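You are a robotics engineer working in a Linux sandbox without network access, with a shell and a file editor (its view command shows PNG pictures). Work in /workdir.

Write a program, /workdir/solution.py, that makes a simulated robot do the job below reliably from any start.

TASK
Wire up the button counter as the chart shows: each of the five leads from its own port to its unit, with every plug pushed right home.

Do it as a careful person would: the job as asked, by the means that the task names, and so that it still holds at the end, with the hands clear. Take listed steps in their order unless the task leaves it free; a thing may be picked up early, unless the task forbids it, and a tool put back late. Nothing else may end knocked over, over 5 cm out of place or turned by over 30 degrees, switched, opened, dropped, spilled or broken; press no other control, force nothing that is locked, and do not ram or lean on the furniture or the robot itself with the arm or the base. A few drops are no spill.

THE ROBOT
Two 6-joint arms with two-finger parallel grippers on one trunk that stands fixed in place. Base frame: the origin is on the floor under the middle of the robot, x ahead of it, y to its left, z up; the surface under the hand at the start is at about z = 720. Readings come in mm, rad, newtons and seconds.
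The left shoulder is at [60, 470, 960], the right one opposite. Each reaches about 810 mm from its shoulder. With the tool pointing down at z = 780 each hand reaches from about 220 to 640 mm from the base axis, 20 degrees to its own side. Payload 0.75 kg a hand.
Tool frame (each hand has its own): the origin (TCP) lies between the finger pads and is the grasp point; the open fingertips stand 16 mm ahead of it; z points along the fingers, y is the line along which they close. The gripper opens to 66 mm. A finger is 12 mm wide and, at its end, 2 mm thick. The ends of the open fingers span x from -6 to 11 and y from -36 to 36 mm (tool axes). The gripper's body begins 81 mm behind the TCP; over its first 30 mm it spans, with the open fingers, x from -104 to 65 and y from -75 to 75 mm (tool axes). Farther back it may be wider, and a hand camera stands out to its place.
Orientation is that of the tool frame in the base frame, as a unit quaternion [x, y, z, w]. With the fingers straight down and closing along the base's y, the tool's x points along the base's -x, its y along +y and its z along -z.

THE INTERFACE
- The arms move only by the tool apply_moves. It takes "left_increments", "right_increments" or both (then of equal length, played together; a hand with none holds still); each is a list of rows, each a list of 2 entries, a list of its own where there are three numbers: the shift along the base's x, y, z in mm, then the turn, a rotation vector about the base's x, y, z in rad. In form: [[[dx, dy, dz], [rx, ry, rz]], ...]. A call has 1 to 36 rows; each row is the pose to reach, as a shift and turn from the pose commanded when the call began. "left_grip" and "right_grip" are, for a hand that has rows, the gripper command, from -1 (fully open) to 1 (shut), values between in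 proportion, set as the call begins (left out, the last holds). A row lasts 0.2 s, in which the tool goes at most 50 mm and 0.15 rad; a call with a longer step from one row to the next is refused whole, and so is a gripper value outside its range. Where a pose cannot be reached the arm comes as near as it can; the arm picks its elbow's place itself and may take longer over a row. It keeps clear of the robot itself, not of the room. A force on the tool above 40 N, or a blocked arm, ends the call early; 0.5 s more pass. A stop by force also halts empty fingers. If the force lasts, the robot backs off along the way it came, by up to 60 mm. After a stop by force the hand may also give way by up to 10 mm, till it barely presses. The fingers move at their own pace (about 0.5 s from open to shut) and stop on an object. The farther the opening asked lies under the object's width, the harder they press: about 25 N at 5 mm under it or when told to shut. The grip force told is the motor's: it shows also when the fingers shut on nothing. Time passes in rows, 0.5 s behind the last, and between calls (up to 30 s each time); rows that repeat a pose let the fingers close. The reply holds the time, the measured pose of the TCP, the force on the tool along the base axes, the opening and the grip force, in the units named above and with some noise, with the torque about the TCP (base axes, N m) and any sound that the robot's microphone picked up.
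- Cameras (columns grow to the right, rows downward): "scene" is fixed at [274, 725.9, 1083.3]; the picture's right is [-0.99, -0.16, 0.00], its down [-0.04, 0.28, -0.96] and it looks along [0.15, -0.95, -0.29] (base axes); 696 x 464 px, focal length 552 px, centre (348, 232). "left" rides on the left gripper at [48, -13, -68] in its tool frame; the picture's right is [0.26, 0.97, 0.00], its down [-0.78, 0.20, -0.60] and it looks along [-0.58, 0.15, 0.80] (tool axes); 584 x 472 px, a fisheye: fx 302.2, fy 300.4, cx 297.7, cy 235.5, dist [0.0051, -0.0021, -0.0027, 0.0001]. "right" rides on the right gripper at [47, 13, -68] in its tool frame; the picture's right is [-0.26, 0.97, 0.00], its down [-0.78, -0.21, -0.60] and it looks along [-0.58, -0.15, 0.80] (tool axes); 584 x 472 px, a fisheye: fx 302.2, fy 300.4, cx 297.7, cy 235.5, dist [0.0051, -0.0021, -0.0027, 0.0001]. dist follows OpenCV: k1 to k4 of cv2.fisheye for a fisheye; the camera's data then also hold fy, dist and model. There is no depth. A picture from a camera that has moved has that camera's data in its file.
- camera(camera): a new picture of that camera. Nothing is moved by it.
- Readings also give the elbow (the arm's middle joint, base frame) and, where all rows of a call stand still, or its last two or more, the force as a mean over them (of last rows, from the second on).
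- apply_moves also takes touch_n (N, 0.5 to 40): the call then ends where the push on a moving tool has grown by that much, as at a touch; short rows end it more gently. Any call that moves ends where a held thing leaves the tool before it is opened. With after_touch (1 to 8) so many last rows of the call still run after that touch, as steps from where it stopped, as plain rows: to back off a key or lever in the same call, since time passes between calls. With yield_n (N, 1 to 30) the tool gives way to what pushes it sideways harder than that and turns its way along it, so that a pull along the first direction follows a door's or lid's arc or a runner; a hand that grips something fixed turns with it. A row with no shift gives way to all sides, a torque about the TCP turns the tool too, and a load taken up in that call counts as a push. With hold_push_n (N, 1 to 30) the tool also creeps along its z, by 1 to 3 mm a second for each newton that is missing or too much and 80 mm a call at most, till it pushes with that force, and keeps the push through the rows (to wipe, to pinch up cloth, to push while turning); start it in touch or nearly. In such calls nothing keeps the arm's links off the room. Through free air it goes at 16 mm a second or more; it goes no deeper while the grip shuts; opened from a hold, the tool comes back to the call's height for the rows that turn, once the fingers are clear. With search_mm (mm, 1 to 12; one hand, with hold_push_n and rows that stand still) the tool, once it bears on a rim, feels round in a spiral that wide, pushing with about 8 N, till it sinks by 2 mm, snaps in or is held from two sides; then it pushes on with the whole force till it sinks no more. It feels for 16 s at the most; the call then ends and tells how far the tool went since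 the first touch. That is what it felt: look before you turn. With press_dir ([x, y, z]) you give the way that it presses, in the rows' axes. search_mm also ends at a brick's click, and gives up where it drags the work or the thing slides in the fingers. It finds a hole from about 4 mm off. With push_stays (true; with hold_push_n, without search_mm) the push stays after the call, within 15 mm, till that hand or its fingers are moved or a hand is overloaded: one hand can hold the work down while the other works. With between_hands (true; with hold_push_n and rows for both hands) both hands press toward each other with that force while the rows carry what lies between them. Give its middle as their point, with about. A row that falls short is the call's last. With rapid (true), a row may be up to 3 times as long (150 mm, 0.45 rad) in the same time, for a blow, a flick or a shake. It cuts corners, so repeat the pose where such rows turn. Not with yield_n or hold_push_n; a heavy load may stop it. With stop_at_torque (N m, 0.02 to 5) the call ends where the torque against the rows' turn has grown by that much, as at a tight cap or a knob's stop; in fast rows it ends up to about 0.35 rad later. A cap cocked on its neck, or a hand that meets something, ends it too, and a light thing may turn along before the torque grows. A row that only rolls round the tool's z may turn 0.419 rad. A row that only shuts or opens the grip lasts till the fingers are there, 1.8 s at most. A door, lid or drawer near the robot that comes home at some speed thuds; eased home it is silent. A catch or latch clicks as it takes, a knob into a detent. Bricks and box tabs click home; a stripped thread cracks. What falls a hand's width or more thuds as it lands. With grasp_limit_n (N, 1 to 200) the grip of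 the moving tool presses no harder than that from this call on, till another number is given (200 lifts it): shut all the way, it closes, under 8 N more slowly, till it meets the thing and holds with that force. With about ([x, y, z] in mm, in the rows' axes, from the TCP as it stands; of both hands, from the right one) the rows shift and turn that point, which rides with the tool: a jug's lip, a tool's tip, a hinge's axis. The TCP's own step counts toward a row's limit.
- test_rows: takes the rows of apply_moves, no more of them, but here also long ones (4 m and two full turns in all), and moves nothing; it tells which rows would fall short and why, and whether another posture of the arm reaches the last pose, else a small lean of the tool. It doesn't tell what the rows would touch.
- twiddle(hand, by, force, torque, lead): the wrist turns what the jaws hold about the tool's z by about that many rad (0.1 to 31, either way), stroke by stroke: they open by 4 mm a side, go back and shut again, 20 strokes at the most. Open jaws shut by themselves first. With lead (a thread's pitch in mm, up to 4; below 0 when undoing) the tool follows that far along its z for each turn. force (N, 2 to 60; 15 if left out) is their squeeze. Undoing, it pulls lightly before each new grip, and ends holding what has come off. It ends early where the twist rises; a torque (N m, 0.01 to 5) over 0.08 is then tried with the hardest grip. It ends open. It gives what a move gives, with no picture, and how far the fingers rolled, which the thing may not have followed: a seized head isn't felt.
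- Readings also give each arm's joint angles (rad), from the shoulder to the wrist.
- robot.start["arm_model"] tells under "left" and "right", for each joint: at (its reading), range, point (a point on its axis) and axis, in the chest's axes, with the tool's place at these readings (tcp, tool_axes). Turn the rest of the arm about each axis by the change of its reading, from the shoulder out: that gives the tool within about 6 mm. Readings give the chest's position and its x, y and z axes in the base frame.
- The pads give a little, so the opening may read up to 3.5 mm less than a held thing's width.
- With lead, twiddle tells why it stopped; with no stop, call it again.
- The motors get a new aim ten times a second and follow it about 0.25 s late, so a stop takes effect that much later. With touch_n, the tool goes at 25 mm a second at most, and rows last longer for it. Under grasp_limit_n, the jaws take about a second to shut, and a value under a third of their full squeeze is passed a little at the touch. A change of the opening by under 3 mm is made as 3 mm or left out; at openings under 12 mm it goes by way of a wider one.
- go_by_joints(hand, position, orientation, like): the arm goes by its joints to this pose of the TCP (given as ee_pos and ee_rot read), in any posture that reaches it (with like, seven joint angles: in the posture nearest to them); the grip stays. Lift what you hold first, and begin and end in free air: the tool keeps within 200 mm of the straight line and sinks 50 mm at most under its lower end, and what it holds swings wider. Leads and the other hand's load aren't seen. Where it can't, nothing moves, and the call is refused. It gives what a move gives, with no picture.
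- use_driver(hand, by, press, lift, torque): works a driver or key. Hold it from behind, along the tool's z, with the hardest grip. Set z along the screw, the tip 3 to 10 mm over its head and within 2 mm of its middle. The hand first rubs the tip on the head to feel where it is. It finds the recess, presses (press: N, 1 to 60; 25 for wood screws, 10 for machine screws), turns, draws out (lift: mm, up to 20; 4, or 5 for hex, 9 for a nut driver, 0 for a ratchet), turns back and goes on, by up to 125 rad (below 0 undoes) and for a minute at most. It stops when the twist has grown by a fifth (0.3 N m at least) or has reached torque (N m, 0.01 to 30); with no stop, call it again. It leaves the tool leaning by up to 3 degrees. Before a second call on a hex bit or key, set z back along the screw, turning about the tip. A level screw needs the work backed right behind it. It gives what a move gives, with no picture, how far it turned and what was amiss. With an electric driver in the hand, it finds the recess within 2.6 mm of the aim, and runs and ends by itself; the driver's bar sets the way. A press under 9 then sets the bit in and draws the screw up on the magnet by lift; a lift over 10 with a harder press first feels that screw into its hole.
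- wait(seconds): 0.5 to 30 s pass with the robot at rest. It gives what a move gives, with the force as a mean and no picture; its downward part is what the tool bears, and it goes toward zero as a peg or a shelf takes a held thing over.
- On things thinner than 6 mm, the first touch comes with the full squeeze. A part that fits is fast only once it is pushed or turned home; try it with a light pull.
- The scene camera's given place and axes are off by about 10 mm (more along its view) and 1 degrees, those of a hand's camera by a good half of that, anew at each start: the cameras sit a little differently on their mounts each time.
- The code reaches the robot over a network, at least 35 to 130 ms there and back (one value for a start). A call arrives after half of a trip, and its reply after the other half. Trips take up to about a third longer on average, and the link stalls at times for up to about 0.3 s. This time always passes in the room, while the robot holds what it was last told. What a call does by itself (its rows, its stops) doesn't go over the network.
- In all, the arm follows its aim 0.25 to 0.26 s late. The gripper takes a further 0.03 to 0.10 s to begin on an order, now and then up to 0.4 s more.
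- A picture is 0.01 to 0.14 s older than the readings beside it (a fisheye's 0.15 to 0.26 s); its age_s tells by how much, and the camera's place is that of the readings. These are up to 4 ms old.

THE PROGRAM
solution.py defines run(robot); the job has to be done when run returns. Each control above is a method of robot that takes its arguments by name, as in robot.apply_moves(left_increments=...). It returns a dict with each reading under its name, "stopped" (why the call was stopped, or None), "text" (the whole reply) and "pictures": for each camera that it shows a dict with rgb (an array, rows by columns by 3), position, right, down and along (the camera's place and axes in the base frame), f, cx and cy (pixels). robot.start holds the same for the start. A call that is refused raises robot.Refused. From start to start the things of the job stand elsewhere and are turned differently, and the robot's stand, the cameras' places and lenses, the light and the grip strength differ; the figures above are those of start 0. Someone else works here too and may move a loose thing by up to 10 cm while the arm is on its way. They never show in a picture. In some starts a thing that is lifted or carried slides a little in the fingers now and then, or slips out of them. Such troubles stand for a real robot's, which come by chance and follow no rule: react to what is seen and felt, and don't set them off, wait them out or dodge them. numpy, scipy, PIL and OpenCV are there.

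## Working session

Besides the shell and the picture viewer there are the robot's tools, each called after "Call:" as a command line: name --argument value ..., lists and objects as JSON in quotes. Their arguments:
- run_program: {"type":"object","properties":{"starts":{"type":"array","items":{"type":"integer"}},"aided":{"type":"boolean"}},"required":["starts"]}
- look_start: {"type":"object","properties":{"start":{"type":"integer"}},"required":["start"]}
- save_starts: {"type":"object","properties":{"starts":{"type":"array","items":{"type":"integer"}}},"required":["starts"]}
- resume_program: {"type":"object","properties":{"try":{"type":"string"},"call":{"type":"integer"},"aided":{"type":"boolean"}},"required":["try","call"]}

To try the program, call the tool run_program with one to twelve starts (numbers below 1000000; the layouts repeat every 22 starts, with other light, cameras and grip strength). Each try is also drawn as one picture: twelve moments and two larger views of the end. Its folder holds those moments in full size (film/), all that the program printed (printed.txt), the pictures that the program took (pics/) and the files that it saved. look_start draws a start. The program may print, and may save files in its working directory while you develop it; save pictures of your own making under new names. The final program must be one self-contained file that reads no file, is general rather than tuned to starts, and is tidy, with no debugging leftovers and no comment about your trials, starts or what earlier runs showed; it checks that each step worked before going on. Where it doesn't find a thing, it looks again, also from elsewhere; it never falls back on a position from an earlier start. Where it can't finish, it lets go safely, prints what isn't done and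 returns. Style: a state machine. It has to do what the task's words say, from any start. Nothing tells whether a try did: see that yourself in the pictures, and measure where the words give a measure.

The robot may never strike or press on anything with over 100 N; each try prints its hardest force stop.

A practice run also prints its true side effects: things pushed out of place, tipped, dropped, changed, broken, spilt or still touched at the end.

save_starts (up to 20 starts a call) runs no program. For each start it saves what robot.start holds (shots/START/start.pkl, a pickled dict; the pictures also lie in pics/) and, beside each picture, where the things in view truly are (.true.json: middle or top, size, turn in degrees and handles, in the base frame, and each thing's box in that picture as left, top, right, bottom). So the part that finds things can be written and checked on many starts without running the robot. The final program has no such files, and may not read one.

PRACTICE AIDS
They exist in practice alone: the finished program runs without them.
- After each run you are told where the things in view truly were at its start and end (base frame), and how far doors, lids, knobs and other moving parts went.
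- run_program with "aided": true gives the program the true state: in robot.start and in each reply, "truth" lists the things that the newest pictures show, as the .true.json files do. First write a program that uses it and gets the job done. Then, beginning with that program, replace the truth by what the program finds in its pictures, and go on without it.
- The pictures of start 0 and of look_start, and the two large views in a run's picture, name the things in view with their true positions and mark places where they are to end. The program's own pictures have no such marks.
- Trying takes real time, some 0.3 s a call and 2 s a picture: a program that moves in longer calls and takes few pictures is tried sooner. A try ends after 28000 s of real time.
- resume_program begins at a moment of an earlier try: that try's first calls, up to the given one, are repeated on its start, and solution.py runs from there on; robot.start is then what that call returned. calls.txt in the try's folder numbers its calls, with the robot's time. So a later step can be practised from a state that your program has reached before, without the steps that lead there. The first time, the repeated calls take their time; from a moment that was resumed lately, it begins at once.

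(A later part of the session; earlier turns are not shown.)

```bash
cd /workdir && cat src/d_plugs.py
```

```text
# ---------------------------------------------------------------- the leads
# Plug frame: the origin is the middle of the body's front, where the pin starts; x runs along the pin.

BODY_LENGTH, BODY_HEIGHT, BODY_ROUNDING, BOOT_END = 31.7, 12.0, 2.4, 42
BODY_MIDDLE = shift(-BODY_LENGTH / 2)
LYING = BODY_HEIGHT / 2 - PORT_HEIGHT

# The stretch of a lead that matters for taking its plug, in mm behind the plug's front.
TRAIL = np.arange(-30, 291)


class Port(NamedTuple):
    name: str
    y: float


class Lead(NamedTuple):
    colour: str
    hue: tuple
    width: float
    pin: float
    keyed: bool
    length: float
    ports: tuple
    height: float = BODY_HEIGHT

    @property
    def on_side(self):
        """The same lead with the shape that its plug has when it lies on its side."""
        return self._replace(width=self.height, height=self.width)


# The wiring as the chart gives it: each lead's two sockets, left one first, with their places along the fronts.
LEADS = [
    Lead("blue", (-0.44, -0.12, 0.56), 12.9, 14, False, 330, (Port("light gate", 195.1), Port("GATE", 80.0))),
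    Lead("red", (0.70, -0.32, -0.38), 12.9, 30, False, 480, (Port("bowl feeder", 344.8), Port("FEEDER", 40.0))),
    Lead("black", (), 12.6, 10, False, 560, (Port("POWER", 0.0), Port("battery", -374.9))),
    Lead("green", (-0.29, 0.44, -0.16), 16.8, 9, True, 440, (Port("PRINT", -40.0), Port("label printer", -268.1))),
    Lead("yellow", (0.44, 0.22, -0.66), 12.9, 14, False, 300, (Port("START", -80.0), Port("start key", -168.1))),
]


def at_port(port, x=0.0, y=0.0, z=0.0, roll=0.0):
    """A plug's pose that is so far from home in a port."""
    return shift(x, port.y + y, z) @ turn(0, 0, roll)


def tint(picture, lead, shade=0.6):
    """How much each pixel looks like a lead's colour, from 0 to 1. Black is darker than `shade` of what's around."""
    key = lead.hue or shade
    if key not in picture.tints:
        pixels = picture.rgb[::4, ::4].reshape(-1, 3)
        greyish = pixels[np.ptp(pixels, axis=1) < 0.3 * pixels.max(1)]
        bright = greyish[greyish.sum(1) > np.percentile(greyish.sum(1), 70)]
        light = picture.rgb / np.median(bright, axis=0)
        if lead.hue:
            grey = light.mean(2, keepdims=True)
            chroma, hue = (light - grey) / (grey + 0.05) / np.linalg.norm(lead.hue), unit(np.array(lead.hue))
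            along = chroma @ hue
            likeness = (along - 1.6 * np.linalg.norm(chroma - along[..., None] * hue, axis=2) - 0.2) / 0.35
        else:
            around = cv2.blur(cv2.dilate(light.min(2), np.ones((41, 41))), (21, 21))
            likeness = np.minimum((shade - light.max(2) / np.clip(around, 0.4, 1.1)) / 0.2,
                                  (0.14 - np.ptp(light, axis=2)) / 0.05)
        picture.tints[key] = np.clip(likeness, 0, 1).astype(np.float32)
    return picture.tints[key]


def outline(lead, eye, held):
    """Points on a plug's outline as seen from `eye`, with the outward direction at each."""
    half = np.array([BODY_LENGTH, lead.width, lead.height]) / 2 - BODY_ROUNDING
    middle = BODY_MIDDLE[:3, 3]
    seen_from, points, normals = eye - middle, [], []
    for along, i, j in ((0, 1, 2), (1, 2, 0), (2, 0, 1)):
        for side_i, side_j in ((-1, -1), (-1, 1), (1, -1), (1, 1)):
            if (side_i * seen_from[i] > half[i]) == (side_j * seen_from[j] > half[j]):
                continue
            corner = np.roll([0, side_i, side_j], along) * half
            shares = np.linspace(-0.9, 0.9, 12 if along == 0 else 6)
            if along == 0 and held and side_i * seen_from[1] > 0:
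                shares = np.linspace(-1, -0.7, 4)
            if along == 1 and side_j < 0 and side_i < 0:
                shares = np.array([-1, -0.9, 0.9, 1])
            normal = unit(np.cross(np.eye(3)[along], corner - seen_from))
            normal *= np.sign(normal @ corner)
            points.append(middle + corner + np.outer(shares, np.eye(3)[along] * half) + BODY_ROUNDING * normal)
            normals.append(np.tile(normal, (len(shares), 1)))
    back = np.linspace(5, 9.5, 4)[:, None]
    for normal in unit(np.cross([[1, 0, 0], [-1, 0, 0]], eye)):
        points.append((BODY_LENGTH + back) * [-1, 0, 0] + normal * (4.15 - 0.145 * back))
        normals.append(np.tile(normal, (len(back), 1)))
    return np.vstack(points), np.vstack(normals)


def find_edges(picture, lead, view, points, normals, reach):
    """Seeks the rim of a lead's colour across an outline. Returns pixels, outward directions and which were found."""
    seen = apply(view, points)
    pixels = picture.project(seen)
    along = np.cross(seen, normals @ view[:3, :3].T)
    along = unit(picture.project(seen + 0.2 * unit(along)) - pixels)
    outward = along[:, ::-1] * [-1, 1]
    outward *= np.sign(((picture.project(apply(view, points + 0.2 * normals)) - pixels) * outward).sum(1))[:, None]
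    line = pixels[:, None] + np.arange(-reach - 3, reach + 3.1, 0.5)[:, None] * outward[:, None]
    colour = sum(picture.sample(line + k * along[:, None], picture.rgb) for k in (-1, 0, 1)) / 3
    likeness, grey = picture.sample(line, tint(picture, lead)), colour.mean(2)
    if lead.hue:
        falls = np.clip(2 * (likeness[:, :-12] - likeness[:, 12:]) - 0.4, 0, 1)
    else:
        falls = likeness[:, :-12] * np.clip((grey[:, 12:] - grey[:, :-12]) / (grey[:, :-12] + 10), 0, 1)
    peaks = [summit(row) for row in np.linalg.norm(colour[:, 8:-4] - colour[:, 4:-8], axis=2) * falls]
    offset = np.array([place[0] / 2 - reach for place, _ in peaks])
    found = (np.array([height for _, height in peaks]) > 10) & (np.abs(offset) < reach) & picture.shows(pixels)
    return pixels + offset[:, None] * outward, outward, found


def fit_plug(picture, camera, lead, guess, spread, held=False):
    """Fits a plug's outline in a picture, starting from a guess that is off by about `spread` (mm, degrees).

    Returns its pose, in the frame of `camera` and `guess`, and the share of its outline that was seen there.
    The seventh parameter of the fit is by how many pixels the lens's blur moves all edges outward.
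    """
    step, spread = np.zeros(7), np.r_[spread[:3], np.radians(spread[3:]), 0.6 if held else 0.2]

    def plug(x):
        return guess @ BODY_MIDDLE @ twist(x) @ inv(BODY_MIDDLE)

    scale = picture.focal[0] / np.linalg.norm((inv(camera) @ guess @ BODY_MIDDLE)[:3, 3])
    for reach in np.maximum(np.round(np.array([5, 3.5, 2, 1, 0.6]) * scale), 2):
        view = inv(camera) @ plug(step)
        points, normals = outline(lead, inv(view)[:3, 3], held)
        pixels, outward, found = find_edges(picture, lead, view, points, normals, reach)
        if found.sum() < 8:
            return guess, 0.0
        noise = max(0.8, 0.2 * reach)

        def residuals(x):
            misses = picture.project(apply(inv(camera) @ plug(x), points)) - pixels
            return ((misses * outward).sum(1)[found] + x[6]) / noise

        step, _, misfit = solve(residuals, step, spread, soft=1.0, rounds=3)
    return plug(step), float((misfit * noise < 0.9).sum() / len(points))


def fit_lying(picture, camera, lead, guess, spread):
    """Fits a plug on the table. A flat, keyed one may have been rolled over by the twist in its cable."""
    fits = [fit_plug(picture, camera, lead, guess, spread)]
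    if lead.keyed and fits[0][1] < 0.7:
        for shape, roll in ((lead.on_side, 0), (lead, -40), (lead, 40)):
            fits.append(fit_plug(picture, camera, shape, guess @ turn(0, 0, roll), spread))
    return max(fits, key=lambda fit: fit[1])


def fit_held(picture, lead, hold):
    """Fits a plug that is in the fingers. Returns its pose in the tool and the share of its outline that was seen.

    The opening tells whether it is held on its side, flat or by its edges. A plug that doesn't fit
    where it is expected is sought where it may have slid or tilted to.
    """
    arm, hold = picture.arm, unrolled(hold)
    shape = lead.on_side if arm.width < BODY_HEIGHT - 0.55 else lead
    rolls, give = ((0,), 1) if arm.width < shape.width else ((-35, 35), 12)
    best, most = hold, 0.0
    for slip, pitch in product((0, -7, 7), (0, -15, 15)):
        for roll in rolls:
            guess = hold @ BODY_MIDDLE @ shift(slip) @ turn(0, pitch, roll) @ inv(BODY_MIDDLE)
            pose, share = fit_plug(picture, arm.seat, shape, guess, [1.5, 1.2, 1.2, give, 3, 1], held=True)
            if share > most + (0.08 if slip or pitch else 0) and abs(pose[1, 3]) < 4.5:
                best, most = pose, share
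        if most > (0.72 if lead.hue else 0.55):
            break
    return best if lead.keyed and give > 1 else unrolled(best), most


def unrolled(hold):
    """A plug's pose in the tool as if it lay flat against the pads."""
    return hold @ turn(0, 0, np.degrees(np.arctan2(hold[1, 2], hold[1, 1])))


def fit_seated(picture, lead, home):
    """Fits a plug that is more or less far in the port where its pose would be `home`. None if none is seen there."""
    camera = picture.arm.camera(picture)
    guesses = [home @ shift(-x) @ turn(0, 0, roll)
               for x in range(0, lead.pin, 5) for roll in ((0,) if lead.keyed else (0, 45))]
    pose, share = max((fit_plug(picture, camera, lead, guess, [3, 1, 0.7, 9, 2, 2]) for guess in guesses),
                      key=lambda fit: fit[1])
    return pose if share > 0.4 else None


def vacant(picture, camera, lead, port):
    """Whether a picture plainly shows that no plug of a lead stands in a port."""
    pixels = picture.project(apply(inv(camera) @ at_port(port), [[[-back, 0, 0] for back in range(8, 30, 3)]]))
    in_view = picture.shows(pixels).all() and picture.sample(pixels, picture.free).min() > 0.5
    return in_view and picture.sample(pixels, tint(picture, lead)).mean() < 0.3


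def end_for_end(picture, camera, pose):
    """Whether a black plug lies the other way round than a pose says: its pin is brighter than its boot."""
    ends = [[[x, 0, 1] for x in range(3, 13)], [[-BODY_LENGTH - x, 0, 1] for x in range(3, 13)]]
    pin, boot = picture.sample(picture.project(apply(inv(camera) @ pose, ends))).mean(1)
    return pin < boot


def draped(picture, lead, hold):
    """Whether another lead lies across a plug that is in the fingers."""
    pixels = picture.project(apply(inv(picture.arm.seat) @ hold, [[[-back, 0, 2] for back in range(42)]]))
    others = np.max([picture.sample(pixels, tint(picture, other, 0.44)) for other in LEADS if other is not lead], 0)
    return (others * picture.sample(pixels, picture.free) > 0.6).sum() > 2


def plug_pattern(lead, degrees):
    """Weights that answer to a plug seen from above: its colour on body and boot, none beside or before it."""
    y, x = np.meshgrid(*[np.arange(-32, 33.0)] * 2)
    angle = np.radians(degrees)
    along, across = x * np.cos(angle) + y * np.sin(angle), np.abs(y * np.cos(angle) - x * np.sin(angle))
    half = lead.width / 2
    parts = [((np.abs(along) < 14) & (across < half - 1), 0.75), ((along < -17) & (along > -29) & (across < 2.5), 0.25),
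             ((np.abs(along) < 28) & (across > half + 2.5) & (across < half + 6), -0.6),
             ((along > 19) & (along < 26) & (across < 4), -0.3)]
    return sum(part * (weight / part.sum()) for part, weight in parts).astype(np.float32)


class Plug:
    """A loose plug as it was last seen. It is not `fitted` if only its lead's colour tells of it."""

    def __init__(self, lead, pose, score=0.0):
        self.lead, self.pose, self.score, self.fitted = lead, pose, score, score > 0
        self.middle = (pose @ BODY_MIDDLE)[:3, 3]
        height = LYING if self.middle[2] < LYING + 3 else self.middle[2] - 0.5
        self.lying = shift(*self.middle[:2], height) @ turn(heading(pose)) @ inv(BODY_MIDDLE)
        self.flat = height == LYING and abs(pose[2, 0]) < 0.1
        self.inspected = False

    def near(self, point, within):
        return np.linalg.norm(self.middle[:2] - point[:2]) < within

    @property
    def peril(self):
        """0 for a plug that lies well away from the table's near edge, 1 or more for one that may be pushed over it."""
        return np.clip((Table.EDGE + 72 - self.middle[0]) / 25, 0, 1.5)


class Table:
    """What the cameras have shown of the table: a map of each lead's colour in cells of 1 mm, and the loose plugs."""

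    CORNER, SIZE = np.array([-340, -620]), (340, 1060)
    EDGE, BOARD_EDGE = -300, -11

    def __init__(self):
        self.cells = np.dstack([*(np.indices(self.SIZE) + self.CORNER[:, None, None]), np.full(self.SIZE, LYING - 1)])
        x, y = self.cells[..., 0], self.cells[..., 1]
        self.top = (self.EDGE < x) & (x < self.BOARD_EDGE) & (-595 < y) & (y < 430)
        self.maps = {lead: np.zeros(self.SIZE, np.float32) for lead in LEADS}
        self.unshaded = {lead: np.zeros(self.SIZE, np.float32) for lead in LEADS}
        self.patterns = {lead: [plug_pattern(lead, degrees) for degrees in range(0, 360, 10)] for lead in LEADS}
        self.plugs = []

    def read(self, image, points):
        """A map's values at these points."""
        cells = np.float32(points[..., 1::-1] - self.CORNER[::-1])
        return cv2.remap(image, cells.reshape(len(cells), -1, 2), None, cv2.INTER_LINEAR).reshape(cells.shape[:-1])

    def others(self, lead):
        """A map of all leads but one, in which shadows don't pass for the black one."""
        return np.max([self.unshaded[other] for other in LEADS if other is not lead], axis=0)

    def plugs_of(self, lead):
        return [plug for plug in self.plugs if plug.lead is lead]

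    def forget(self, lead):
        """A lead has been moved: it has to be found again, and the others looked at before they are taken."""
        self.maps[lead][:] = self.unshaded[lead][:] = 0
        self.plugs = [plug for plug in self.plugs if plug.lead is not lead]
        for plug in self.plugs:
            plug.inspected = False

    def update(self, picture, camera, wanted):
        """Learns from a picture. `wanted` gives the ports that each lead has yet to be plugged into."""
        rays = self.cells - camera[:3, 3]
        pixels = picture.project(rays @ camera[:3, :3])
        visible = picture.shows(pixels) & (picture.sample(pixels, picture.free) > 0.5)
        visible &= (np.hypot(rays[..., 0], rays[..., 1]) < -1.5 * rays[..., 2]) & (self.cells[..., 0] < -5)
        for lead in LEADS:
            colour = picture.sample(pixels, tint(picture, lead)) * visible
            self.maps[lead][visible] = colour[visible]
            self.unshaded[lead][visible] = (picture.sample(pixels, tint(picture, lead, 0.44)) * self.top)[visible]
            seated = [port for port in lead.ports if port not in wanted[lead]]
            found = self._find(picture, camera, lead, colour, seated) if wanted[lead] else []
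            found = [plug for plug in sorted(found, key=lambda plug: -plug.score) if self._whole(plug, visible)]
            found = [plug for i, plug in enumerate(found) if not any(plug.near(p.middle, 16) for p in found[:i])]
            self._merge(lead, found, len(wanted[lead]))

    def _whole(self, plug, visible):
        """Whether both ends of a plug are in view, or its pin's end lies against the board."""
        ends = apply(plug.pose, [[10, 0, 0], [-BODY_LENGTH - 10, 0, 0]])
        return np.all((self.read(np.float32(visible), ends) > 0.5) | [ends[0, 0] > -7, False])

    def _merge(self, lead, found, count):
        """Keeps the best sightings of a lead's plugs, and forgets those whose colour has gone from their place."""
        for old in self.plugs_of(lead):
            if self.read(self.maps[lead], apply(old.pose, [[-x, 0, 0] for x in range(4, 30, 3)])).mean() > 0.3:
                if old.inspected or not any(old.near(plug.middle, 25) for plug in found):
                    found = [plug for plug in found if not old.near(plug.middle, 25)] + [old]
        found.sort(key=lambda plug: -plug.score)
        self.plugs = [plug for plug in self.plugs if plug.lead is not lead] + found[:count]

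    def _find(self, picture, camera, lead, colour, seated):
        """The plugs in one picture's map of a colour, but for those that are seated in a port."""
        thick = cv2.blur(colour, (9, 9)) - 0.6 * cv2.blur(colour, (41, 41))
        padded, eye, spread = np.pad(colour, 46), camera[:3, 3], [4, 4, 1.5, 6, 4, 9]
        for _ in range(8):
            row, column = np.unravel_index(np.argmax(thick), thick.shape)
            if thick[row, column] < 0.4:
                break
            cv2.circle(thick, (int(column), int(row)), 18, 0, -1)
            patch = padded[row:row + 93, column:column + 93]
            place, likeness = summit(np.array([cv2.matchTemplate(patch, p, cv2.TM_CCORR) for p in self.patterns[lead]]))
            middle = np.r_[self.CORNER + [row, column] + place[1:] - 14, LYING]
            aloft = middle + (eye - middle) * LYING / (LYING - eye[2])
            if likeness < 0.5 or any(np.hypot(aloft[0] + 18, aloft[1] - port.y) < 20 for port in seated):
                continue
            guess = shift(*middle) @ turn(10 * place[0]) @ inv(BODY_MIDDLE)
            pose, share = fit_lying(picture, camera, lead, guess, spread)
            if not lead.hue and end_for_end(picture, camera, pose):
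                pose, share = fit_lying(picture, camera, lead, pose @ shift(-BODY_LENGTH) @ turn(180), spread)
            if share > 0.5 and likeness + share > 1.2:
                yield Plug(lead, pose, likeness + share)

    def trail(self, plug):
        """Follows a lead from its plug. Returns a point and the direction toward the plug for each mm in TRAIL."""
        ridge, bends = cv2.GaussianBlur(self.maps[plug.lead], (0, 0), 1.5), np.array([0, -1, 1, -2, 2, -4, 4]) * 0.07
        straight = apply(plug.lying, [[-back, 0, 0] for back in range(TRAIL[0], 41 if plug.fitted else 11, 5)])
        paths = np.c_[straight[:, :2], np.full(len(straight), np.radians(heading(plug.lying)))][None]
        scores, knots = np.zeros(1), np.arange(TRAIL[0], TRAIL[-1] + 5, 5)
        while paths.shape[1] < len(knots):
            angles = paths[:, -1, 2:] + bends
            steps = np.dstack([paths[:, -1, :1] - 5 * np.cos(angles), paths[:, -1, 1:2] - 5 * np.sin(angles), angles])
            gains = (scores[:, None] + self.read(ridge, steps) - 3 * bends ** 2).ravel()
            best = np.argsort(-gains)[:60]
            paths, scores = np.hstack([paths[best // len(bends)], steps.reshape(-1, 1, 3)[best]]), gains[best]
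        x, y, angle = (np.interp(TRAIL, knots, values) for values in paths[0].T)
        angle = np.convolve(np.pad(angle, 7, "edge"), np.ones(15) / 15, "valid")
        return np.c_[x, y], np.c_[np.cos(angle), np.sin(angle)]

    def align(self, lead, spot):
        """Shifts and turns a pose onto the nearest stretch of a lead. Returns it, or None if there is none."""
        along, across = np.meshgrid(np.arange(-12, 13, 3), [0, -7, 7], indexing="ij")
        stretch, options = np.dstack([along, across, 0 * along]), []
        for y, yaw in product(range(-22, 23), range(-40, 41, 8)):
            pose = spot @ shift(0, y) @ turn(yaw)
            middle, *flanks = self.read(self.maps[lead], apply(pose, stretch)).mean(0)
            options.append((middle - max(flanks) - abs(y) / 100 - abs(yaw) / 400, pose))
        score, pose = max(options, key=lambda option: option[0])
        return pose if score > 0.3 else None

    def trace_end(self, lead, known=None):
        """Follows a lead's colour from a known point, across short breaks, and takes its end for a hidden plug."""
        colour, places, end = self.unshaded[lead], self.cells[..., :2], None
        _, labels, sizes, _ = cv2.connectedComponentsWithStats(np.uint8(colour - cv2.blur(colour, (25, 25)) > 0.3))
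        cable = np.uint8((sizes[labels, cv2.CC_STAT_AREA] > 50) & (labels > 0))
        left = cv2.dilate(cable, np.ones((13, 13)))
        known = places.reshape(-1, 2)[np.argmax(cable)] if known is None else known[:2]
        front = left & (np.linalg.norm(places - known, axis=2) < 70)
        while front.any():
            left, end = left - front, front
            front = left & cv2.dilate(end, np.ones((7, 7)))
            if not front.any():
                front = left & cv2.dilate(end, np.ones((71, 71)))
        if end is not None:
            tip = places[end > 0].mean(0)
            near = places[cable > 0][np.argsort(np.linalg.norm(places[cable > 0] - tip, axis=1))[:120]]
            x, y = near[:15].mean(0) - near.mean(0)
            self.plugs.append(Plug(lead, shift(*near[:15].mean(0), LYING) @ turn(np.degrees(np.arctan2(y, x)))))
```

```bash
cd /workdir && cat src/e_plan.py; diff cores/core_036.py core.py
```

```text
# ---------------------------------------------------------------- choosing what to take, and how

class Grasp(NamedTuple):
    """A way to take a lying plug: how far behind its front, how the hand is turned (degrees), and
    how far the fingertips stay above the table. A high grasp passes over cables that lie beside the plug."""

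    back: int
    lean: float
    roll: float
    flip: float
    clear: float

    @property
    def by_cable(self):
        return self.back > BODY_LENGTH

    @property
    def firm(self):
        """Whether a plug that is held this way can be pushed into a port."""
        return 10 < self.back < 21 and abs(self.roll) + self.lean / 2 < 28 and not self.flip and self.clear < 2

    @property
    def cost(self):
        return ((0.5 + self.back / 150 if self.by_cable else abs(self.back - 15) / 14)
                + abs(self.lean - 20) / 50 + (self.roll / 18) ** 2 + self.flip / 180
                + (self.clear > 2) * (0.5 + self.lean / 30))

    def opening(self, lead):
        return 20 if self.by_cable else lead.width + (7 if self.roll else 10)

    def tool(self, lead, spot):
        """The tool's pose for a spot on a lead; the spot's x points toward the pin."""
        pose = turn(self.flip, 0, self.roll) @ turn(0, 180 - self.lean)
        lowest = apply(pose, np.vstack(fingers(self.opening(lead))))[:, 2].min()
        return spot @ pose @ shift(z=(self.clear - BODY_HEIGHT / 2 - lowest) / pose[2, 2])


GRASPS = [Grasp(*choice) for choice in (
    *product((15, 11, 20, 5, 26), (4, 11, 18, 26, 34), (0, -10, 10, -15, 15, -20, 20), (0, 180), (0.7,)),
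    *product((15, 11, 20, 5, 26), (4, 11, 18), (0,), (0, 180), (5.2,)),
    *product(range(50, 231, 12), (4, 18, 34), (0,), (0, 180), (-0.3,)))]


class Plan(NamedTuple):
    """A plug to take at a spot, and the slide along the table that frees it from under other leads.

    Its cable is likely to stay at the `pivot`, so much `tail` behind the boot. Unless the plug
    goes `direct` to its port, it is only to be laid down somewhere handier.
    """

    plug: Plug
    port: Port
    grasp: Grasp
    spot: np.ndarray
    slide: np.ndarray
    pivot: np.ndarray
    tail: float
    arm: Arm = None
    direct: bool = False

    @property
    def tool(self):
        return self.grasp.tool(self.plug.lead, self.spot)


def squared(hold, grasp):
    """A plug's pose in the tool once the pads have centred it and turned it flat against them."""
    spot, side = (hold @ shift(-grasp.back))[:3, 3] * [1, 0, 1], np.array([0, -1 if grasp.flip else 1, 0])
    along = unit(hold[:3, 0] * [1, 0, 1])
    return pose_of(np.array([along, side, np.cross(along, side)]).T, spot) @ shift(grasp.back)


def gripped_well(hold, highest):
    """Whether the pads bear on the middle of a plug's body, at most so far above its axis."""
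    x, _, z = apply(inv(hold), [3, 0, 14])
    return -26 < x < -10 and z < highest


def showing(lead, port, roll):
    """Where a plug is held in front of its port to be measured, with the bare table behind it."""
    return at_port(port, -lead.pin - 95, 0, 28, roll)


def best_roll(arm, lead, port, hold):
    """The handiest roll about the pin for putting in a plug that has the pose `hold` in the tool, with its cost."""
    options = [(np.inf, 0)]
    for roll in (0,) if lead.keyed else (0, -15, 15, -30, 30):
        tools = [pose @ inv(hold) for pose in (at_port(port, roll=roll), showing(lead, port, roll))]
        strain = max(arm.strain(tools[0]), arm.strain(tools[1]) - 0.3)
        if strain < 1 and not collides(tools[0], lead.width):
            options.append((1.5 * strain ** 2 + abs(roll) / 60, roll))
    return min(options)


def turning(lead, lying, way):
    """The tool's poses for laying a plug that stands on its side flat, in the direction `way` (1 or -1).

    The hand can't tilt that far near the table. So it takes the round boot while it is tilted the other way.
    """
    boot = lying @ shift(-39, 0, (lead.width - BODY_HEIGHT) / 2)
    return [shift(z=rise) @ boot @ turn(0, 0, way * roll) @ turn(0, 176) @ shift(z=-13)
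            for rise, roll in ((0, -22), (6, -22), (6, 15), (6, 50), (-2, 50))]


def course(lead, first, second, stiffness):
    """Points on the curve that a lead is likely to take between plugs at two poses; the second one may give way."""
    t, back, boot = np.linspace(0, 1, 40)[:, None], [-1, 0, 0], [-BOOT_END, 0, 0]
    weights = np.c_[(1 - t) ** 3, 3 * t * (1 - t) ** 2, 3 * t ** 2 * (1 - t), t ** 3]
    for reach in range(40, 500, 10):
        curve = weights @ np.vstack([apply(first, np.outer([0, reach], back) + boot),
                                     apply(second, np.outer([stiffness * reach, 0], back) + boot)])[:, :2]
        if np.linalg.norm(np.diff(curve, axis=0), axis=1).sum() > lead.length - 20:
            break
    return curve


class Planner:
    """Weighs the ways to take each loose plug.

    The counter's own ports are served first, so that no lead closes a loop over the plugs that lie before them.
    A plug near the table's edge is taken before its lead's other end, whose move could push it over,
    and one that lies below other leads' ports before their plugs bar the way to it.
    """

    MOVING_COST, UNIT_PORT_COST = 3.0, 3.5

    def __init__(self, arms, table, wanted):
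        self.arms, self.table, self.wanted = arms, table, wanted
        self.setbacks, self.port_costs, self.left = [], {}, []

    def _partner(self, plug):
        return next((other for other in self.table.plugs_of(plug.lead) if other is not plug), None)

    def _port(self, plug):
        """The port that a plug belongs in: the left plug of a lead goes to its left port."""
        ports, partner = self.wanted[plug.lead], self._partner(plug)
        divide = partner.middle[1] if partner else np.mean([port.y for port in ports])
        return ports[0] if plug.middle[1] > divide else ports[-1]

    def _port_cost(self, arm, lead, port, lean):
        if (arm, port, lean) not in self.port_costs:
            hold = inv(shift(-15) @ turn(0, 180 - lean) @ shift(z=-15))
            self.port_costs[arm, port, lean] = best_roll(arm, lead, port, hold)[0]
        return self.port_costs[arm, port, lean]

    def _hindrance(self, plug, port):
        """What it costs to serve a port now: its lead may come to lie on loose plugs, or across their way."""
        lead, partner = plug.lead, self._partner(plug)
        if partner:
            curve = course(lead, at_port(port), partner.lying, 0.4)[:30]
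        else:
            curve = course(lead, *map(at_port, lead.ports), 1)
        cost = self.UNIT_PORT_COST * (abs(port.y) > 100) + max(0, Table.EDGE + 20 - curve[:, 0].min()) / 30
        cost += (4 * partner.peril if partner else 0) - 3 * plug.peril
        empty = [socket for other in LEADS if other is not lead for socket in self.wanted[other]]
        if any(abs(plug.middle[1] - socket.y) < 80 for socket in empty):
            cost -= 6 * np.clip((plug.middle[0] + 70) / 25, 0, 1)
        for other in self.table.plugs:
            if other.lead is not lead:
                body = apply(other.lying, [[[0, 0, 0]], [[-25, 0, 0]], [[-50, 0, 0]]])[..., :2]
                cost += 2 * np.exp(-(np.linalg.norm(curve - body, axis=2).min() / 35) ** 2)
                cost += 0.4 * ((other.middle[1] - port.y) * (self._port(other).y - port.y) < 0)
        return cost

    def _clutter(self, lead, points, directions):
        """For each mm along a trail: other leads beside the plug or its cable, those over it, and its own colour."""
        across = np.arange(-16, 17)
        strip = points[:, None] + across[:, None] * (directions[:, None, ::-1] * [-1, 1])
        others = np.clip(2 * cv2.blur(self.table.read(self.table.others(lead), strip), (3, 3)) - 0.8, 0, 1)
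        own = self.table.read(self.table.maps[lead], strip)
        beside = (others * (np.abs(across) < np.where(TRAIL > BOOT_END, 12, lead.width / 2 + 7)[:, None])).max(1)
        over = (others[:, 15:18].mean(1) > np.maximum(0.4, own[:, 15:18].mean(1))) & (TRAIL > -lead.pin)
        return beside, over, own[:, 13:20].max(1)

    def _ways(self, plug, port):
        """The ways to take a plug, each with the risk that it snags and how much other leads lie beside the grasp."""
        points, directions = self.table.trail(plug)
        beside, over, own = self._clutter(plug.lead, points, directions)
        crossings = TRAIL[over]
        for back, grasps in groupby(GRASPS, lambda grasp: grasp.back):
            zone, index = np.abs(TRAIL - back) < 11, back - TRAIL[0]
            if back < BODY_LENGTH and plug.fitted:
                spot = plug.lying @ shift(-back)
            elif back > BODY_LENGTH and own[zone].mean() > 0.6:
                spot = shift(*points[index], LYING) @ turn(np.degrees(np.arctan2(*directions[index, ::-1])))
            else:
                continue
            ahead, behind = crossings[crossings < back - 9], crossings[crossings >= back - 9].min(initial=999) - back
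            length = ahead.max() + plug.lead.pin + 12 if len(ahead) else 20 * (behind > 120)
            length = min(length, 130) if plug.fitted else 110
            slid = spot[:2, 3] - length * spot[:2, 0]
            slid[0] = np.clip(slid[0], min(spot[0, 3], Table.EDGE + 30), -60 if length > 20 else max(spot[0, 3], -60))
            snag = 5 * np.clip(1.3 - (behind - length) / 80, 0, 1) + 3 * (behind < 11) + length / 150
            snag += max(0, Table.EDGE + 22 - spot[0, 3]) / 2
            slide, pivot = np.r_[slid - spot[:2, 3], 0], min(back + np.clip(behind, 100, 190), TRAIL[-1])
            for grasp in grasps:
                plan = Plan(plug, port, grasp, spot, slide, points[pivot - TRAIL[0]], pivot - BOOT_END)
                yield plan, snag, beside[zone].mean() * (0.25 if grasp.clear > 2 else 1)

    def _options(self, plug, busy):
        """The plans for one plug, with their costs short of what the arm's reach adds."""
        lead, port = plug.lead, self._port(plug)
        setbacks = [old.grasp for old in self.setbacks if old.plug.lead is lead and old.plug.near(plug.middle, 25)]
        order = self._hindrance(plug, port) + 2 * (not plug.fitted) - 0.5 * plug.inspected
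        for way, snag, clutter in self._ways(plug, port):
            grasp = way.grasp
            cost = order + grasp.cost + snag + 4 * clutter
            cost += sum(0.3 + 1.2 * (abs(old.back - grasp.back) < 14) + 0.5 * (old == grasp) for old in setbacks)
            for arm in self.arms:
                plan, switch = way._replace(arm=arm), 0.3 * (arm is not busy)
                yield cost + switch + self.MOVING_COST, plan
                if grasp.firm and plug.flat and clutter < 0.15:
                    yield cost + switch + self._port_cost(arm, lead, port, grasp.lean), plan._replace(direct=True)

    def _reach_cost(self, arm, tool, opening):
        seated = [[-BODY_LENGTH - 12, 0, port.y - 7, port.y + 7, 6]
                  for lead in LEADS for port in lead.ports if port not in self.wanted[lead]]
        obstacles, above = np.vstack([OBSTACLES, *seated]), tool @ shift(z=-90)
        if collides(tool, opening, obstacles) or collides(above, 50):
            return np.inf
        strain = arm.strain(tool)
        return np.inf if strain > 1 or arm.strain(above) > 1.3 else strain ** 2

    def choose(self, busy):
        """The cheapest plan, or None. `busy` is the arm that is at work already."""
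        options = [option for plug in self.table.plugs for option in self._options(plug, busy)]
        best, least = None, np.inf
        for cost, plan in sorted(options, key=lambda option: option[0]):
            if cost >= least:
                break
            cost += self._reach_cost(plan.arm, plan.tool, plan.grasp.opening(plan.plug.lead))
            if cost < least and self._reach_cost(plan.arm, shift(*plan.slide) @ plan.tool, 12) < np.inf:
                best, least = plan, cost
        return best

    def turning_cost(self, arm, lead, lying, way):
        tools = turning(lead, lying, way)
        return self._reach_cost(arm, tools[0], 16) + self._reach_cost(arm, tools[-2], 16)

    def place(self, plan, hold, lifted, way=0):
        """A clear place for a held plug, near the pose it was lifted from; or None.

        There it can be taken to its port, and first be turned over if a `way` is given.
        """
        lead, table, here = plan.plug.lead, self.table, (lifted @ BODY_MIDDLE)[:2, 3]
        room = cv2.distanceTransform(np.uint8(cv2.blur(table.others(lead), (3, 3)) < 0.4), cv2.DIST_L2, 3)
        anchors = [np.array([-50, port.y]) for port in lead.ports if port not in self.wanted[lead]]
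        self.left.append((lead, plan.plug.middle[:2]))
        options, trailing = [], np.clip((plan.grasp.back - 60) / 50, 0, 1)
        for x, y, yaw in product(range(-240, -69, 20), range(-480, 361, 20), range(-120, 121, 20)):
            pose = shift(x, y, LYING) @ turn(yaw) @ inv(BODY_MIDDLE)
            axis = apply(pose, [[-back, 0, 0] for back in range(-lead.pin, max(plan.grasp.back, 70), 10)])
            stretch = sum(max(0, np.linalg.norm(axis[-1, :2] - anchor) + 100 - lead.length) for anchor in anchors)
            cost = np.clip(28 - table.read(room, axis), 0, None).max() / 6 + stretch / 20
            cost += np.hypot(*([x, y] - here)) / 150 + abs(heading(inv(lifted) @ pose)) / 120 + abs(x + 140) / 200
            cost += trailing * self._drag_cost(plan, pose) + (1 - trailing) * self._kink_cost(plan, pose)
            cost += sum(1.5 for other, place in self.left if other is lead and np.hypot(*([x, y] - place)) < 25)
            options.append((cost, pose))
        best, least = None, np.inf
        for cost, pose in sorted(options, key=lambda option: option[0]):
            if cost >= least:
                break
            cost += self._reach_cost(plan.arm, pose @ inv(hold), 30)
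            if cost < least and way:
                cost += min(6, 2 * self.turning_cost(plan.arm, lead, pose, way))
            if cost < least:
                cost += self._next_cost(lead, plan.port, pose)
            if cost < least:
                best, least = pose, cost
        return best

    @staticmethod
    def _drag_cost(plan, pose):
        """A plug that is held far back on its cable only trails: how far a pose is from one it can be drawn to."""
        hand, back = apply(pose, [-plan.grasp.back, 0, 0]), plan.grasp.back
        pull = plan.plug.middle - hand
        return (np.linalg.norm(hand + back * unit(pull) - pose[:3, 3]) + 2 * max(0, back - np.linalg.norm(pull))) / 25

    @staticmethod
    def _kink_cost(plan, pose):
        """A cable that is pushed back or sharply bent rears up and rolls its plug, which is bad for a keyed one."""
        chord = apply(pose, [-BOOT_END, 0, 0])[:2] - plan.pivot
        bend = np.degrees(np.arccos(unit(chord) @ pose[:2, 0]))
        cost = max(0, bend - 25) / 30 + max(0, 0.9 * plan.tail - np.linalg.norm(chord)) / 40
        return cost * (1 if plan.plug.lead.keyed else 0.3)

    def _next_cost(self, lead, port, pose):
        """How handy a plug that lies at a pose is to put into its port."""
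        costs = [4.0]
        for arm, lean in product(self.arms, (11, 26)):
            cost = self._port_cost(arm, lead, port, lean)
            if cost < min(costs):
                tool = Grasp(15, lean, 0, 0, 0.7).tool(lead, pose @ shift(-15))
                costs.append(cost + 2 * self._reach_cost(arm, tool, lead.width + 10))
        return min(costs)
1085a1086,1095
> def turning(lead, lying, way):
>     """The tool's poses for laying a plug that stands on its side flat, in the direction `way` (1 or -1).
> 
>     The hand can't tilt that far near the table. So it takes the round boot while it is tilted the other way.
>     """
>     boot = lying @ shift(-39, 0, (lead.width - BODY_HEIGHT) / 2)
>     return [shift(z=rise) @ boot @ turn(0, 0, way * roll) @ turn(0, 176) @ shift(z=-13)
>             for rise, roll in ((0, -22), (6, -22), (6, 15), (6, 50), (-2, 50))]
> 
> 
1217,1218c1227,1235
<     def place(self, plan, hold, lifted):
<         """A clear place for a held plug, near the pose it was lifted from, where it can be taken to a port; or None."""
---
>     def turning_cost(self, arm, lead, lying, way):
>         tools = turning(lead, lying, way)
>         return self._reach_cost(arm, tools[0], 16) + self._reach_cost(arm, tools[-2], 16)
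> 
>     def place(self, plan, hold, lifted, way=0):
>         """A clear place for a held plug, near the pose it was lifted from; or None.
> 
>         There it can be taken to its port, and first be turned over if a `way` is given.
>         """
1237a1255,1256
>             if cost < least and way:
>                 cost += min(6, 2 * self.turning_cost(plan.arm, lead, pose, way))
1316c1335
<         self.roll = self.misses = self.choices = 0
---
>         self.roll, self.misses, self.choices, self.way = 0, 0, 0, 1
1653c1672
<         """Lays the held plug on a clear spot, to be taken anew. A keyed one that is on its side is tipped over."""
---
>         """Lays the held plug on a clear spot, to be taken anew."""
1656,1659c1675,1702
<         if self.holds_plug() and not self.holds_upright():
<             self.hold = unrolled(self.hold) @ turn(0, 0, 45 * (-1) ** len(self.planner.left))
<         place = self.planner.place(self.plan, self.hold, self.lifted @ self.hold)
<         return self.survey if place is not None and self.lay(place @ inv(self.hold)) else self.put_back
---
>         way = self.way * (self.holds_plug() and not self.holds_upright())
>         place = self.planner.place(self.plan, self.hold, self.lifted @ self.hold, way)
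>         if place is None or not self.lay(place @ inv(self.hold)):
>             return self.put_back
>         return self.turn_over if way else self.survey
> 
>     def turn_over(self):
>         """Lays a keyed plug that stands on its side flat. If its cable's twist undoes that, the other way is next."""
>         arm, lead = self.arm, self.lead
>         options = [(self.planner.turning_cost(arm, lead, plug.lying, way) + 2 * (way != self.way), plug, way)
>                    for plug in self.table.plugs_of(lead) if plug.near(self.focus, 40) for way in (1, -1)]
>         cost, plug, way = min(options, key=lambda option: option[0], default=(np.inf, None, 0))
>         if cost == np.inf:
>             return self.survey
>         arm.move(*[turning(lead, plug.lying, way)[0] @ shift(z=-height) for height in (90, 45)], opening=40)
>         picture = arm.look()
>         pose, share = fit_plug(picture, arm.camera(picture), lead.on_side, plug.pose, [2, 2, 1.5, 6, 3, 4])
>         if share > 0.5:
>             take, *rest, last = turning(lead, Plug(lead, shift(z=-2) @ pose).lying, way)
>             for height in (22, 10, 0):
>                 arm.move(take @ shift(z=-height), opening=16)
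>             if arm.grip(0) and self.holds_anything() and not self.holds_plug() and arm.move(*rest, pace=20):
>                 self.way = -way
>                 arm.move(last)
>             arm.grip(arm.width + 8)
>         arm.move(arm.pose @ shift(z=-90))
>         self.table.forget(lead)
>         return self.survey
```

```bash
cd /workdir && cat devres.py devsol.py ed.py brief.py; cat runs/039_start271/printed.txt | head -60
```

```text
"""a Job that goes on from a resumed moment, with the calibration of a logged run of the same start"""
import sys; sys.path.insert(0,'/workdir')
from core import *
from devrun import *
def calibrated(j,run):
    L=load_log(run); k=0
    for name,kw,rep in L[1:]:
        if name=='camera':
            a=j.rig.arms[kw['camera']=='left']; a.width=66
            live=j.rig.robot; j.rig.robot=type('R',(),{'camera':lambda s,camera:rep})()
            j.rig.sight(a.look()); j.rig.robot=live; k+=1
            if k==12: break
        else:
            for a in j.rig.arms: a._read(rep)
def first_start(run):
    with open(f'/workdir/runs/{run}/log.pkl','rb') as f: return pickle.load(f)[2]
def seat_all(j,but=()):
    for lead in LEADS:
        for port in lead.ports:
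            if port.name in but: continue
            arm=j.rig.arms[int(port.y>100)]; g=Grasp(15,26,0,0,0.7); plug=Plug(lead,shift(-100,0,LYING),1)
            plan=Plan(plug,port,g,shift(-115,0,LYING),np.zeros(3),np.zeros(2),100,arm,True)
            s=j.seatings[port]=Seating(plan,inv(g.tool(lead,shift(-15))),0); s.home=True; s.snap_force=13.; s.pushes=1
            j.wanted[lead].remove(port)
class Handover(Exception): pass
def resumed(robot,run,n,old):
    """replays a logged run through its own version of the program, and hands its state to the present one"""
    import importlib.util, core
    spec=importlib.util.spec_from_file_location('old','/workdir/cores/%s.py'%old); c=importlib.util.module_from_spec(spec); spec.loader.exec_module(c)
    import os
    cache='/workdir/tmp/state_%s_%d.pkl'%(run,n); sys.modules['old']=c
    if not os.path.exists(cache):
        r=Replay(run); j=c.Job(r); state=j.calibrate
        while r.n<n: state=state()
        assert r.n==n,r.n
        j.rig.robot=None; pickle.dump((j,state.__name__),open(cache,'wb'))
    class U(pickle.Unpickler):
        def find_class(s,m,name): return getattr(core,name) if m=='old' else super().find_class(m,name)
    j,state=U(open(cache,'rb')).load(); j.rig.robot=robot
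    same={l:l for l in core.LEADS}
    def fix(p): p.lead=same[p.lead]
    for p in j.table.plugs+[j.plan.plug]+[s.plan.plug for s in j.seatings.values()]+[s.plug for s in j.planner.setbacks]: fix(p)
    j.planner.left=[(same[l],p) for l,p in j.planner.left]
    return j,state
def greens(r):
    T=r.camera(camera='scene')['truth']
    return ' | '.join('%d,%d,%d:%s'%(t['centre'][0]-547,t['centre'][1]+100,(t['yaw']+270)%360-180,[round(z-720) for z in t['foot_top_z']]) for t in T if t['name']=='green plug')
"""development wrapper: runs core.Job with logging against the truth (when aided)"""
import sys; sys.path.insert(0,'/workdir')
import core
from exp import *
from core import *
STATES='calibrate survey choose inspect approach grasp lift present line_up enter push back_off release reseat set_down turn_over put_back recover check'.split()
def run(robot,Base=Job,most=1500):
    r=Proxy(robot); t0=time.process_time(); w0=time.time(); B=open('brief.txt','w')
    def brief(t): B.write(t); B.flush()
    class J(Base):
        def O(s):
            b=s.rig.board[:3,3]; return np.array([496.7+50*round((b[0]-497)/50),50*round(b[1]/50),765.5])
        def true(s,lead,P):
            L,pin=LEN[lead.colour]; c=apply(P,[pin-L/2,0,0])
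            T=[(np.array(t['centre'])-s.O(),t['yaw']+90,90-t['tilt']) for t in r.truth if t['name']==lead.colour+' plug']
            return c,(min(T,key=lambda t:np.linalg.norm(t[0]-c)) if T else (c*np.nan,np.nan,np.nan))
        def err(s,lead,P):
            c,(m,yaw,pitch)=s.true(lead,P); d=show(P)
            return np.r_[c-m,(d[3]-yaw+180)%360-180,d[4]-pitch].round(1)
        def held(s): return s.err(s.lead,s.arm.pose@s.hold)
        def press(s,force,still=False,*a):
            out=super().press(force,still,*a); h=s.arm.reply.get('heard') or ''; st=s.arm.reply['stopped'] or ''
            log('      F %d%s'%(force,'s' if still else 'w'),s.tip().round(1),'err',s.held(),s.arm.force,h,st[30:60])
            brief(' %d:%.0f%s'%(force,out,'*' if h else '!' if st else '')); return out
        def seated(s):
            g=super().seated(); e=s.err(s.lead,at_port(s.plan.port)); t='None' if g is None else '%.1f'%-g[0,3]
            log('      gap',s.plan.port.name,t,g is None or round(heading(g),1),'true',e); brief(' gap%s/%s'%(t,e[0])); return g
    def wrap(name):
        f=getattr(Base,name)
        def g(s,*a):
            n=r.n; out=f(s,*a); p=s.plan; x=''; to=getattr(out,'__name__',None)
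            if name=='calibrate': x=(s.rig.board[:3,3],[len(a.sightings) for a in s.rig.arms])
            if name=='survey': x=' '.join('%s(%d,%d,%d)%s%s'%(g.lead.colour[:3],*g.middle[:2],heading(g.pose),'' if g.fitted else '?','!' if np.abs(s.err(g.lead,g.pose)[:3]).max()>8 else '') for g in s.table.plugs)
            if name=='choose' and to in('inspect','approach'):
                x='%s %s %.2f %s %s %s %s slide %s err %s'%(p.plug.lead.colour,show(p.plug.pose).round().astype(int).tolist(),p.plug.score,p.arm.side,tuple(p.grasp),p.port.name,'direct' if p.direct else 'move',p.slide[:2].round(),s.err(p.plug.lead,p.plug.pose).tolist())
                if to=='approach': brief('\n%4d %s(%d,%d,%d)%s %s%s%s%s:'%(n,p.plug.lead.colour[:3],*p.plug.middle[:2],heading(p.plug.pose),'' if p.plug.fitted else '?',p.arm.side[0],str(tuple(p.grasp)).replace(' ','').replace(',0,0,0.7',''),'s%d'%np.linalg.norm(p.slide) if np.linalg.norm(p.slide)>21 else '','>'+p.port.name[:7] if p.direct else ' move'))
                else: brief(' i')
            if name in('grasp','present') and s.hold is not None and s.arm.squeeze>5: x='w %.1f/%d err %s roll %d pads %s'%(s.arm.width,s.arm.squeeze,s.held(),s.roll,apply(inv(s.hold),[3,0,14]).round(1))
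            if name in('set_down','turn_over','put_back','recover','reseat','back_off'): brief(' '+name.upper())
            if (name,to) in(('grasp','survey'),('approach','survey'),('inspect','survey'),('choose','survey')): brief(' %s-FAIL'%name.upper())
            if (name,to)==('choose','check'): brief('\n%4d check%s'%(n,' MISSED-FAIL %s'%[p.name for p,g in s.seatings.items() if g.missed] if s.unfinished() else ''))
            log('%4d %-8s'%(n,name),'->',to,x)
            if r.n>most: log('too many calls'); return None
            return out
        g.__name__=name; setattr(J,name,g)
    for name in STATES: wrap(name)
    j=J(r); run0=Arm._run; held0=core.fit_held; grip0=Arm.grip; draped0=core.draped
    def _run(a,path,lags,*x,**k):
        ok=run0(a,path,lags,*x,**k); miss=np.linalg.norm((a.linkage.forward(path[-1])[0]-a.linkage.forward(a.angles)[0])[:3,3])
        reach=[l for l in a.reply['text'].split('\n') if 'out of reach' in l]; st=a.reply['stopped'] or ''
        if not ok or miss>9 or a.reply.get('heard') or reach: log('      call',r.n,'miss %.1f'%miss,show(a.pose)[:3],a.force,a.reply.get('heard') or '',st[:80],reach[0][-90:] if reach else '')
        if st or reach: brief(' <%d %s>'%(r.n,'force' if 'force on' in st else 'blocked' if 'blocked' in st else 'reach' if reach else st[:40]))
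        return ok
    def held(*a):
        h=held0(*a); log('      held share %.2f'%h[1],'moved',show(inv(a[2])@h[0])); brief(' h'+('%.2f'%h[1])[1:]); return h
    def grip(a,o):
        ok=grip0(a,o)
        if o==0: log('      shut',a.width,a.squeeze); brief(' w%.1f'%a.width)
        return ok
    def draped(*a):
        d=draped0(*a)
        if d: log('      draped',r.n); brief(' DRAPED%d'%r.n)
        return d
    Arm._run=_run; core.fit_held=held; Arm.grip=grip; core.draped=draped
    try: j.run()
    except Exception: log(traceback.format_exc()); brief('\n'+traceback.format_exc()[-400:])
    Arm._run=run0; core.fit_held=held0; Arm.grip=grip0; core.draped=draped0
    t='END calls %d cpu %.0f wall %.0f missing %s'%(r.n,time.process_time()-t0,time.time()-w0,[p.name for l in LEADS for p in l.ports if p not in j.seatings or not j.seatings[p].home]); log(t); brief('\n'+t+'\n'); r.save()
def edit(p,*pairs):
    s=open(p).read()
    for a,b in pairs:
        assert s.count(a)==1,(p,a,s.count(a)); s=s.replace(a,b)
    open(p,'w').write(s)
"""the unusual lines of each run's brief"""
import sys,re
for d in sys.argv[1:]:
    print('==',d)
    for l in open(d+'/brief.txt').read().split('\n'):
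        l=re.sub(r'( i)+','',l); l=re.sub(r'( \d+:-?\d+){4,}( \d+:-?\d+\*)',r' ..\2',l); l=re.sub(r' gap(-?0\.\d|-1\.\d)/(-0.3|0.2|0.7)',' g',l)
        if re.search('SET_|PUT_|BACK|FAIL|RES|REC|<|END|Err|None',l.replace('INSPECT-FAIL','')): print(l.replace('INSPECT-FAIL','IF')[:330])
```

```bash
cd /workdir && python brief.py runs/036_start271 | cut -c1-1500; ls runs/039_start271 runs/039_start271/film; cat pv.py seg.sh
```

```text
== runs/036_start271
  71 gre(-39,158,82)? r(182,18,0,0,-0.3)s109 move: w2.5 SET_DOWN
 135 gre(-23,4,32) r(15,26,-10,0,0.7)>PRINT: w10.8 SET_DOWN
 155 gre(-185,65,86) r(15,18)>PRINT: w10.8 SET_DOWN
 177 gre(-161,-302,-62) r(15,18)>PRINT: w10.8 SET_DOWN
 197 gre(-186,7,53) r(15,11)>PRINT: w10.8 SET_DOWN
 217 gre(-173,-43,35) r(15,11)>PRINT: w10.8 SET_DOWN
 241 gre(-202,-16,48) r(15,11)>PRINT: w10.8 SET_DOWN
 265 gre(-132,-415,-56) r(15,4)>label p: w10.8 SET_DOWN
 285 gre(-199,-55,21) r(15,18,-10,0,0.7)>PRINT: w10.8 SET_DOWN
 307 gre(-220,-79,5) r(15,18,-10,0,0.7)>PRINT: w10.8 SET_DOWN
 326 gre(-182,45,32) r(15,18)>PRINT: w10.8 SET_DOWN
 347 gre(-199,-179,-12) r(15,4)>label p: w10.8 SET_DOWN
 366 gre(-222,-34,21) r(15,11)>PRINT: w10.8 SET_DOWN
 385 gre(-219,-121,-6) r(15,4)>label p: w10.8 SET_DOWN
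 404 gre(-227,27,26) r(15,18)>PRINT: w10.8 SET_DOWN
 425 gre(-221,-163,-19) r(15,4)>label p: w10.8 SET_DOWN
 445 gre(-249,10,31) r(15,11)>PRINT: w10.8 SET_DOWN
 464 gre(-240,-62,10) r(15,11)>PRINT: w10.8 SET_DOWN
 483 gre(-221,64,37) r(15,18)>PRINT: w10.8 SET_DOWN
 504 gre(-198,-141,-34) r(15,11)>label p: w11.0 SET_DOWN
 525 gre(-204,104,22) r(15,18)>PRINT: w10.8 SET_DOWN
 547 gre(-239,-97,-13) r(15,11)>label p: w10.8 SET_DOWN
 567 gre(-242,102,35) r(15,11)>PRINT: w10.8 SET_DOWN
 587 gre(-246,-145,-38) r(15,11)>label p: w10.8 SET_DOWN
 607 gre(-202,-70,7) r(15,11)>PRINT: w10.8 SET_DOWN
 628 bla(-148,174,96) r(15,34,-10,0,0.7)>POWER: w12.0 SET_DOWN
 660 gre(-218,-200,-35) r(15,18)>label p: w10.8 SET_DOWN
 681 gre(-201,-219,-36) r(15,18)>label p: w10.8 SET_DOWN
 700 gre(-207,-98,20) r(15,4)>label p: w10.8 SET_DOWN
 721 gre(-153,-76,68) r(11,11)>PRINT: w10.8 SET_DOWN
 740 gre(-187,-73,70) r(15,18,10,0,0.7)>PRINT: w10.8 SET_DOWN
 916 blu(-97,-67,-65) r(98,4,0,0,-0.3)s109 move: w2.1 SET_DOWN
 972 gre(-165,-381,-64) r(15,11,-10,0,0.7)>label p: w10.8 SET_DOWN
1057 red(-175,-120,-102) r(5,4,0,0,5.2) move: w11.7 SET_DOWN PUT_BACK
1116 check g w12.0 RESEAT 13:11 16:11 16:11 g
1132 check g w15.9 RESEAT 13:10 16:10 16:10 g
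1147 check g w12.0 RESEAT 10:16 13:16 13:16 g
1162 check g w12.0 RESEAT 13:17 16:17 16:17 g
1177 check g w15.9 RESEAT 13:9 16:10 16:10 g
1192 check g w11.7 RESEAT 10:11 13:11 13:11 g
1207 check g g w11.7 RESEAT 10:16 13:16 13:16 g
1224 check gap1.0/-0.3 w12.0 RESEAT 10:15 13:16 13:16 gap1.2/-0.3
1240 check gap1.0/-0.3 w11.7 RESEAT 10:31 13:32 13:32 g
END calls 1256 cpu 192 wall 2638 missing []
runs/039_start271:
calls.txt
film
film.png
log.pkl
log.txt
pics
printed.txt
solution.py

runs/039_start271/film:
00_320s.png
01_341s.png
02_342s.png
03_347s.png
04_350s.png
05_351s.png
06_362s.png
07_363s.png
08_368s.png
09_370s.png
10_372s.png
11_374s.png
"""montage of the hand pictures of a run at the given calls (or the next picture after each)"""
import sys,pickle,cv2; from mont import mont
run=sys.argv[1]; L=__import__('devrun').load_log(run); ims=[];lab=[]
for n in map(int,sys.argv[4:]):
    while L[n][0]!='camera': n+=1
    ims.append(L[n][2]['pictures'][L[n][1]['camera']]['rgb'][:350,40:550,::-1].copy()); lab.append('%d %s'%(n,L[n][1]['camera']))
mont(ims,'/workdir/tmp/pv.png',int(sys.argv[2]),float(sys.argv[3]),lab)
#!/bin/bash
awk -v a=$2 -v b=$3 '$1 ~ /^[0-9]+$/ {p=($1>=a && $1<=b)} p' runs/$1/log.txt | cut -c1-${4:-210}
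```

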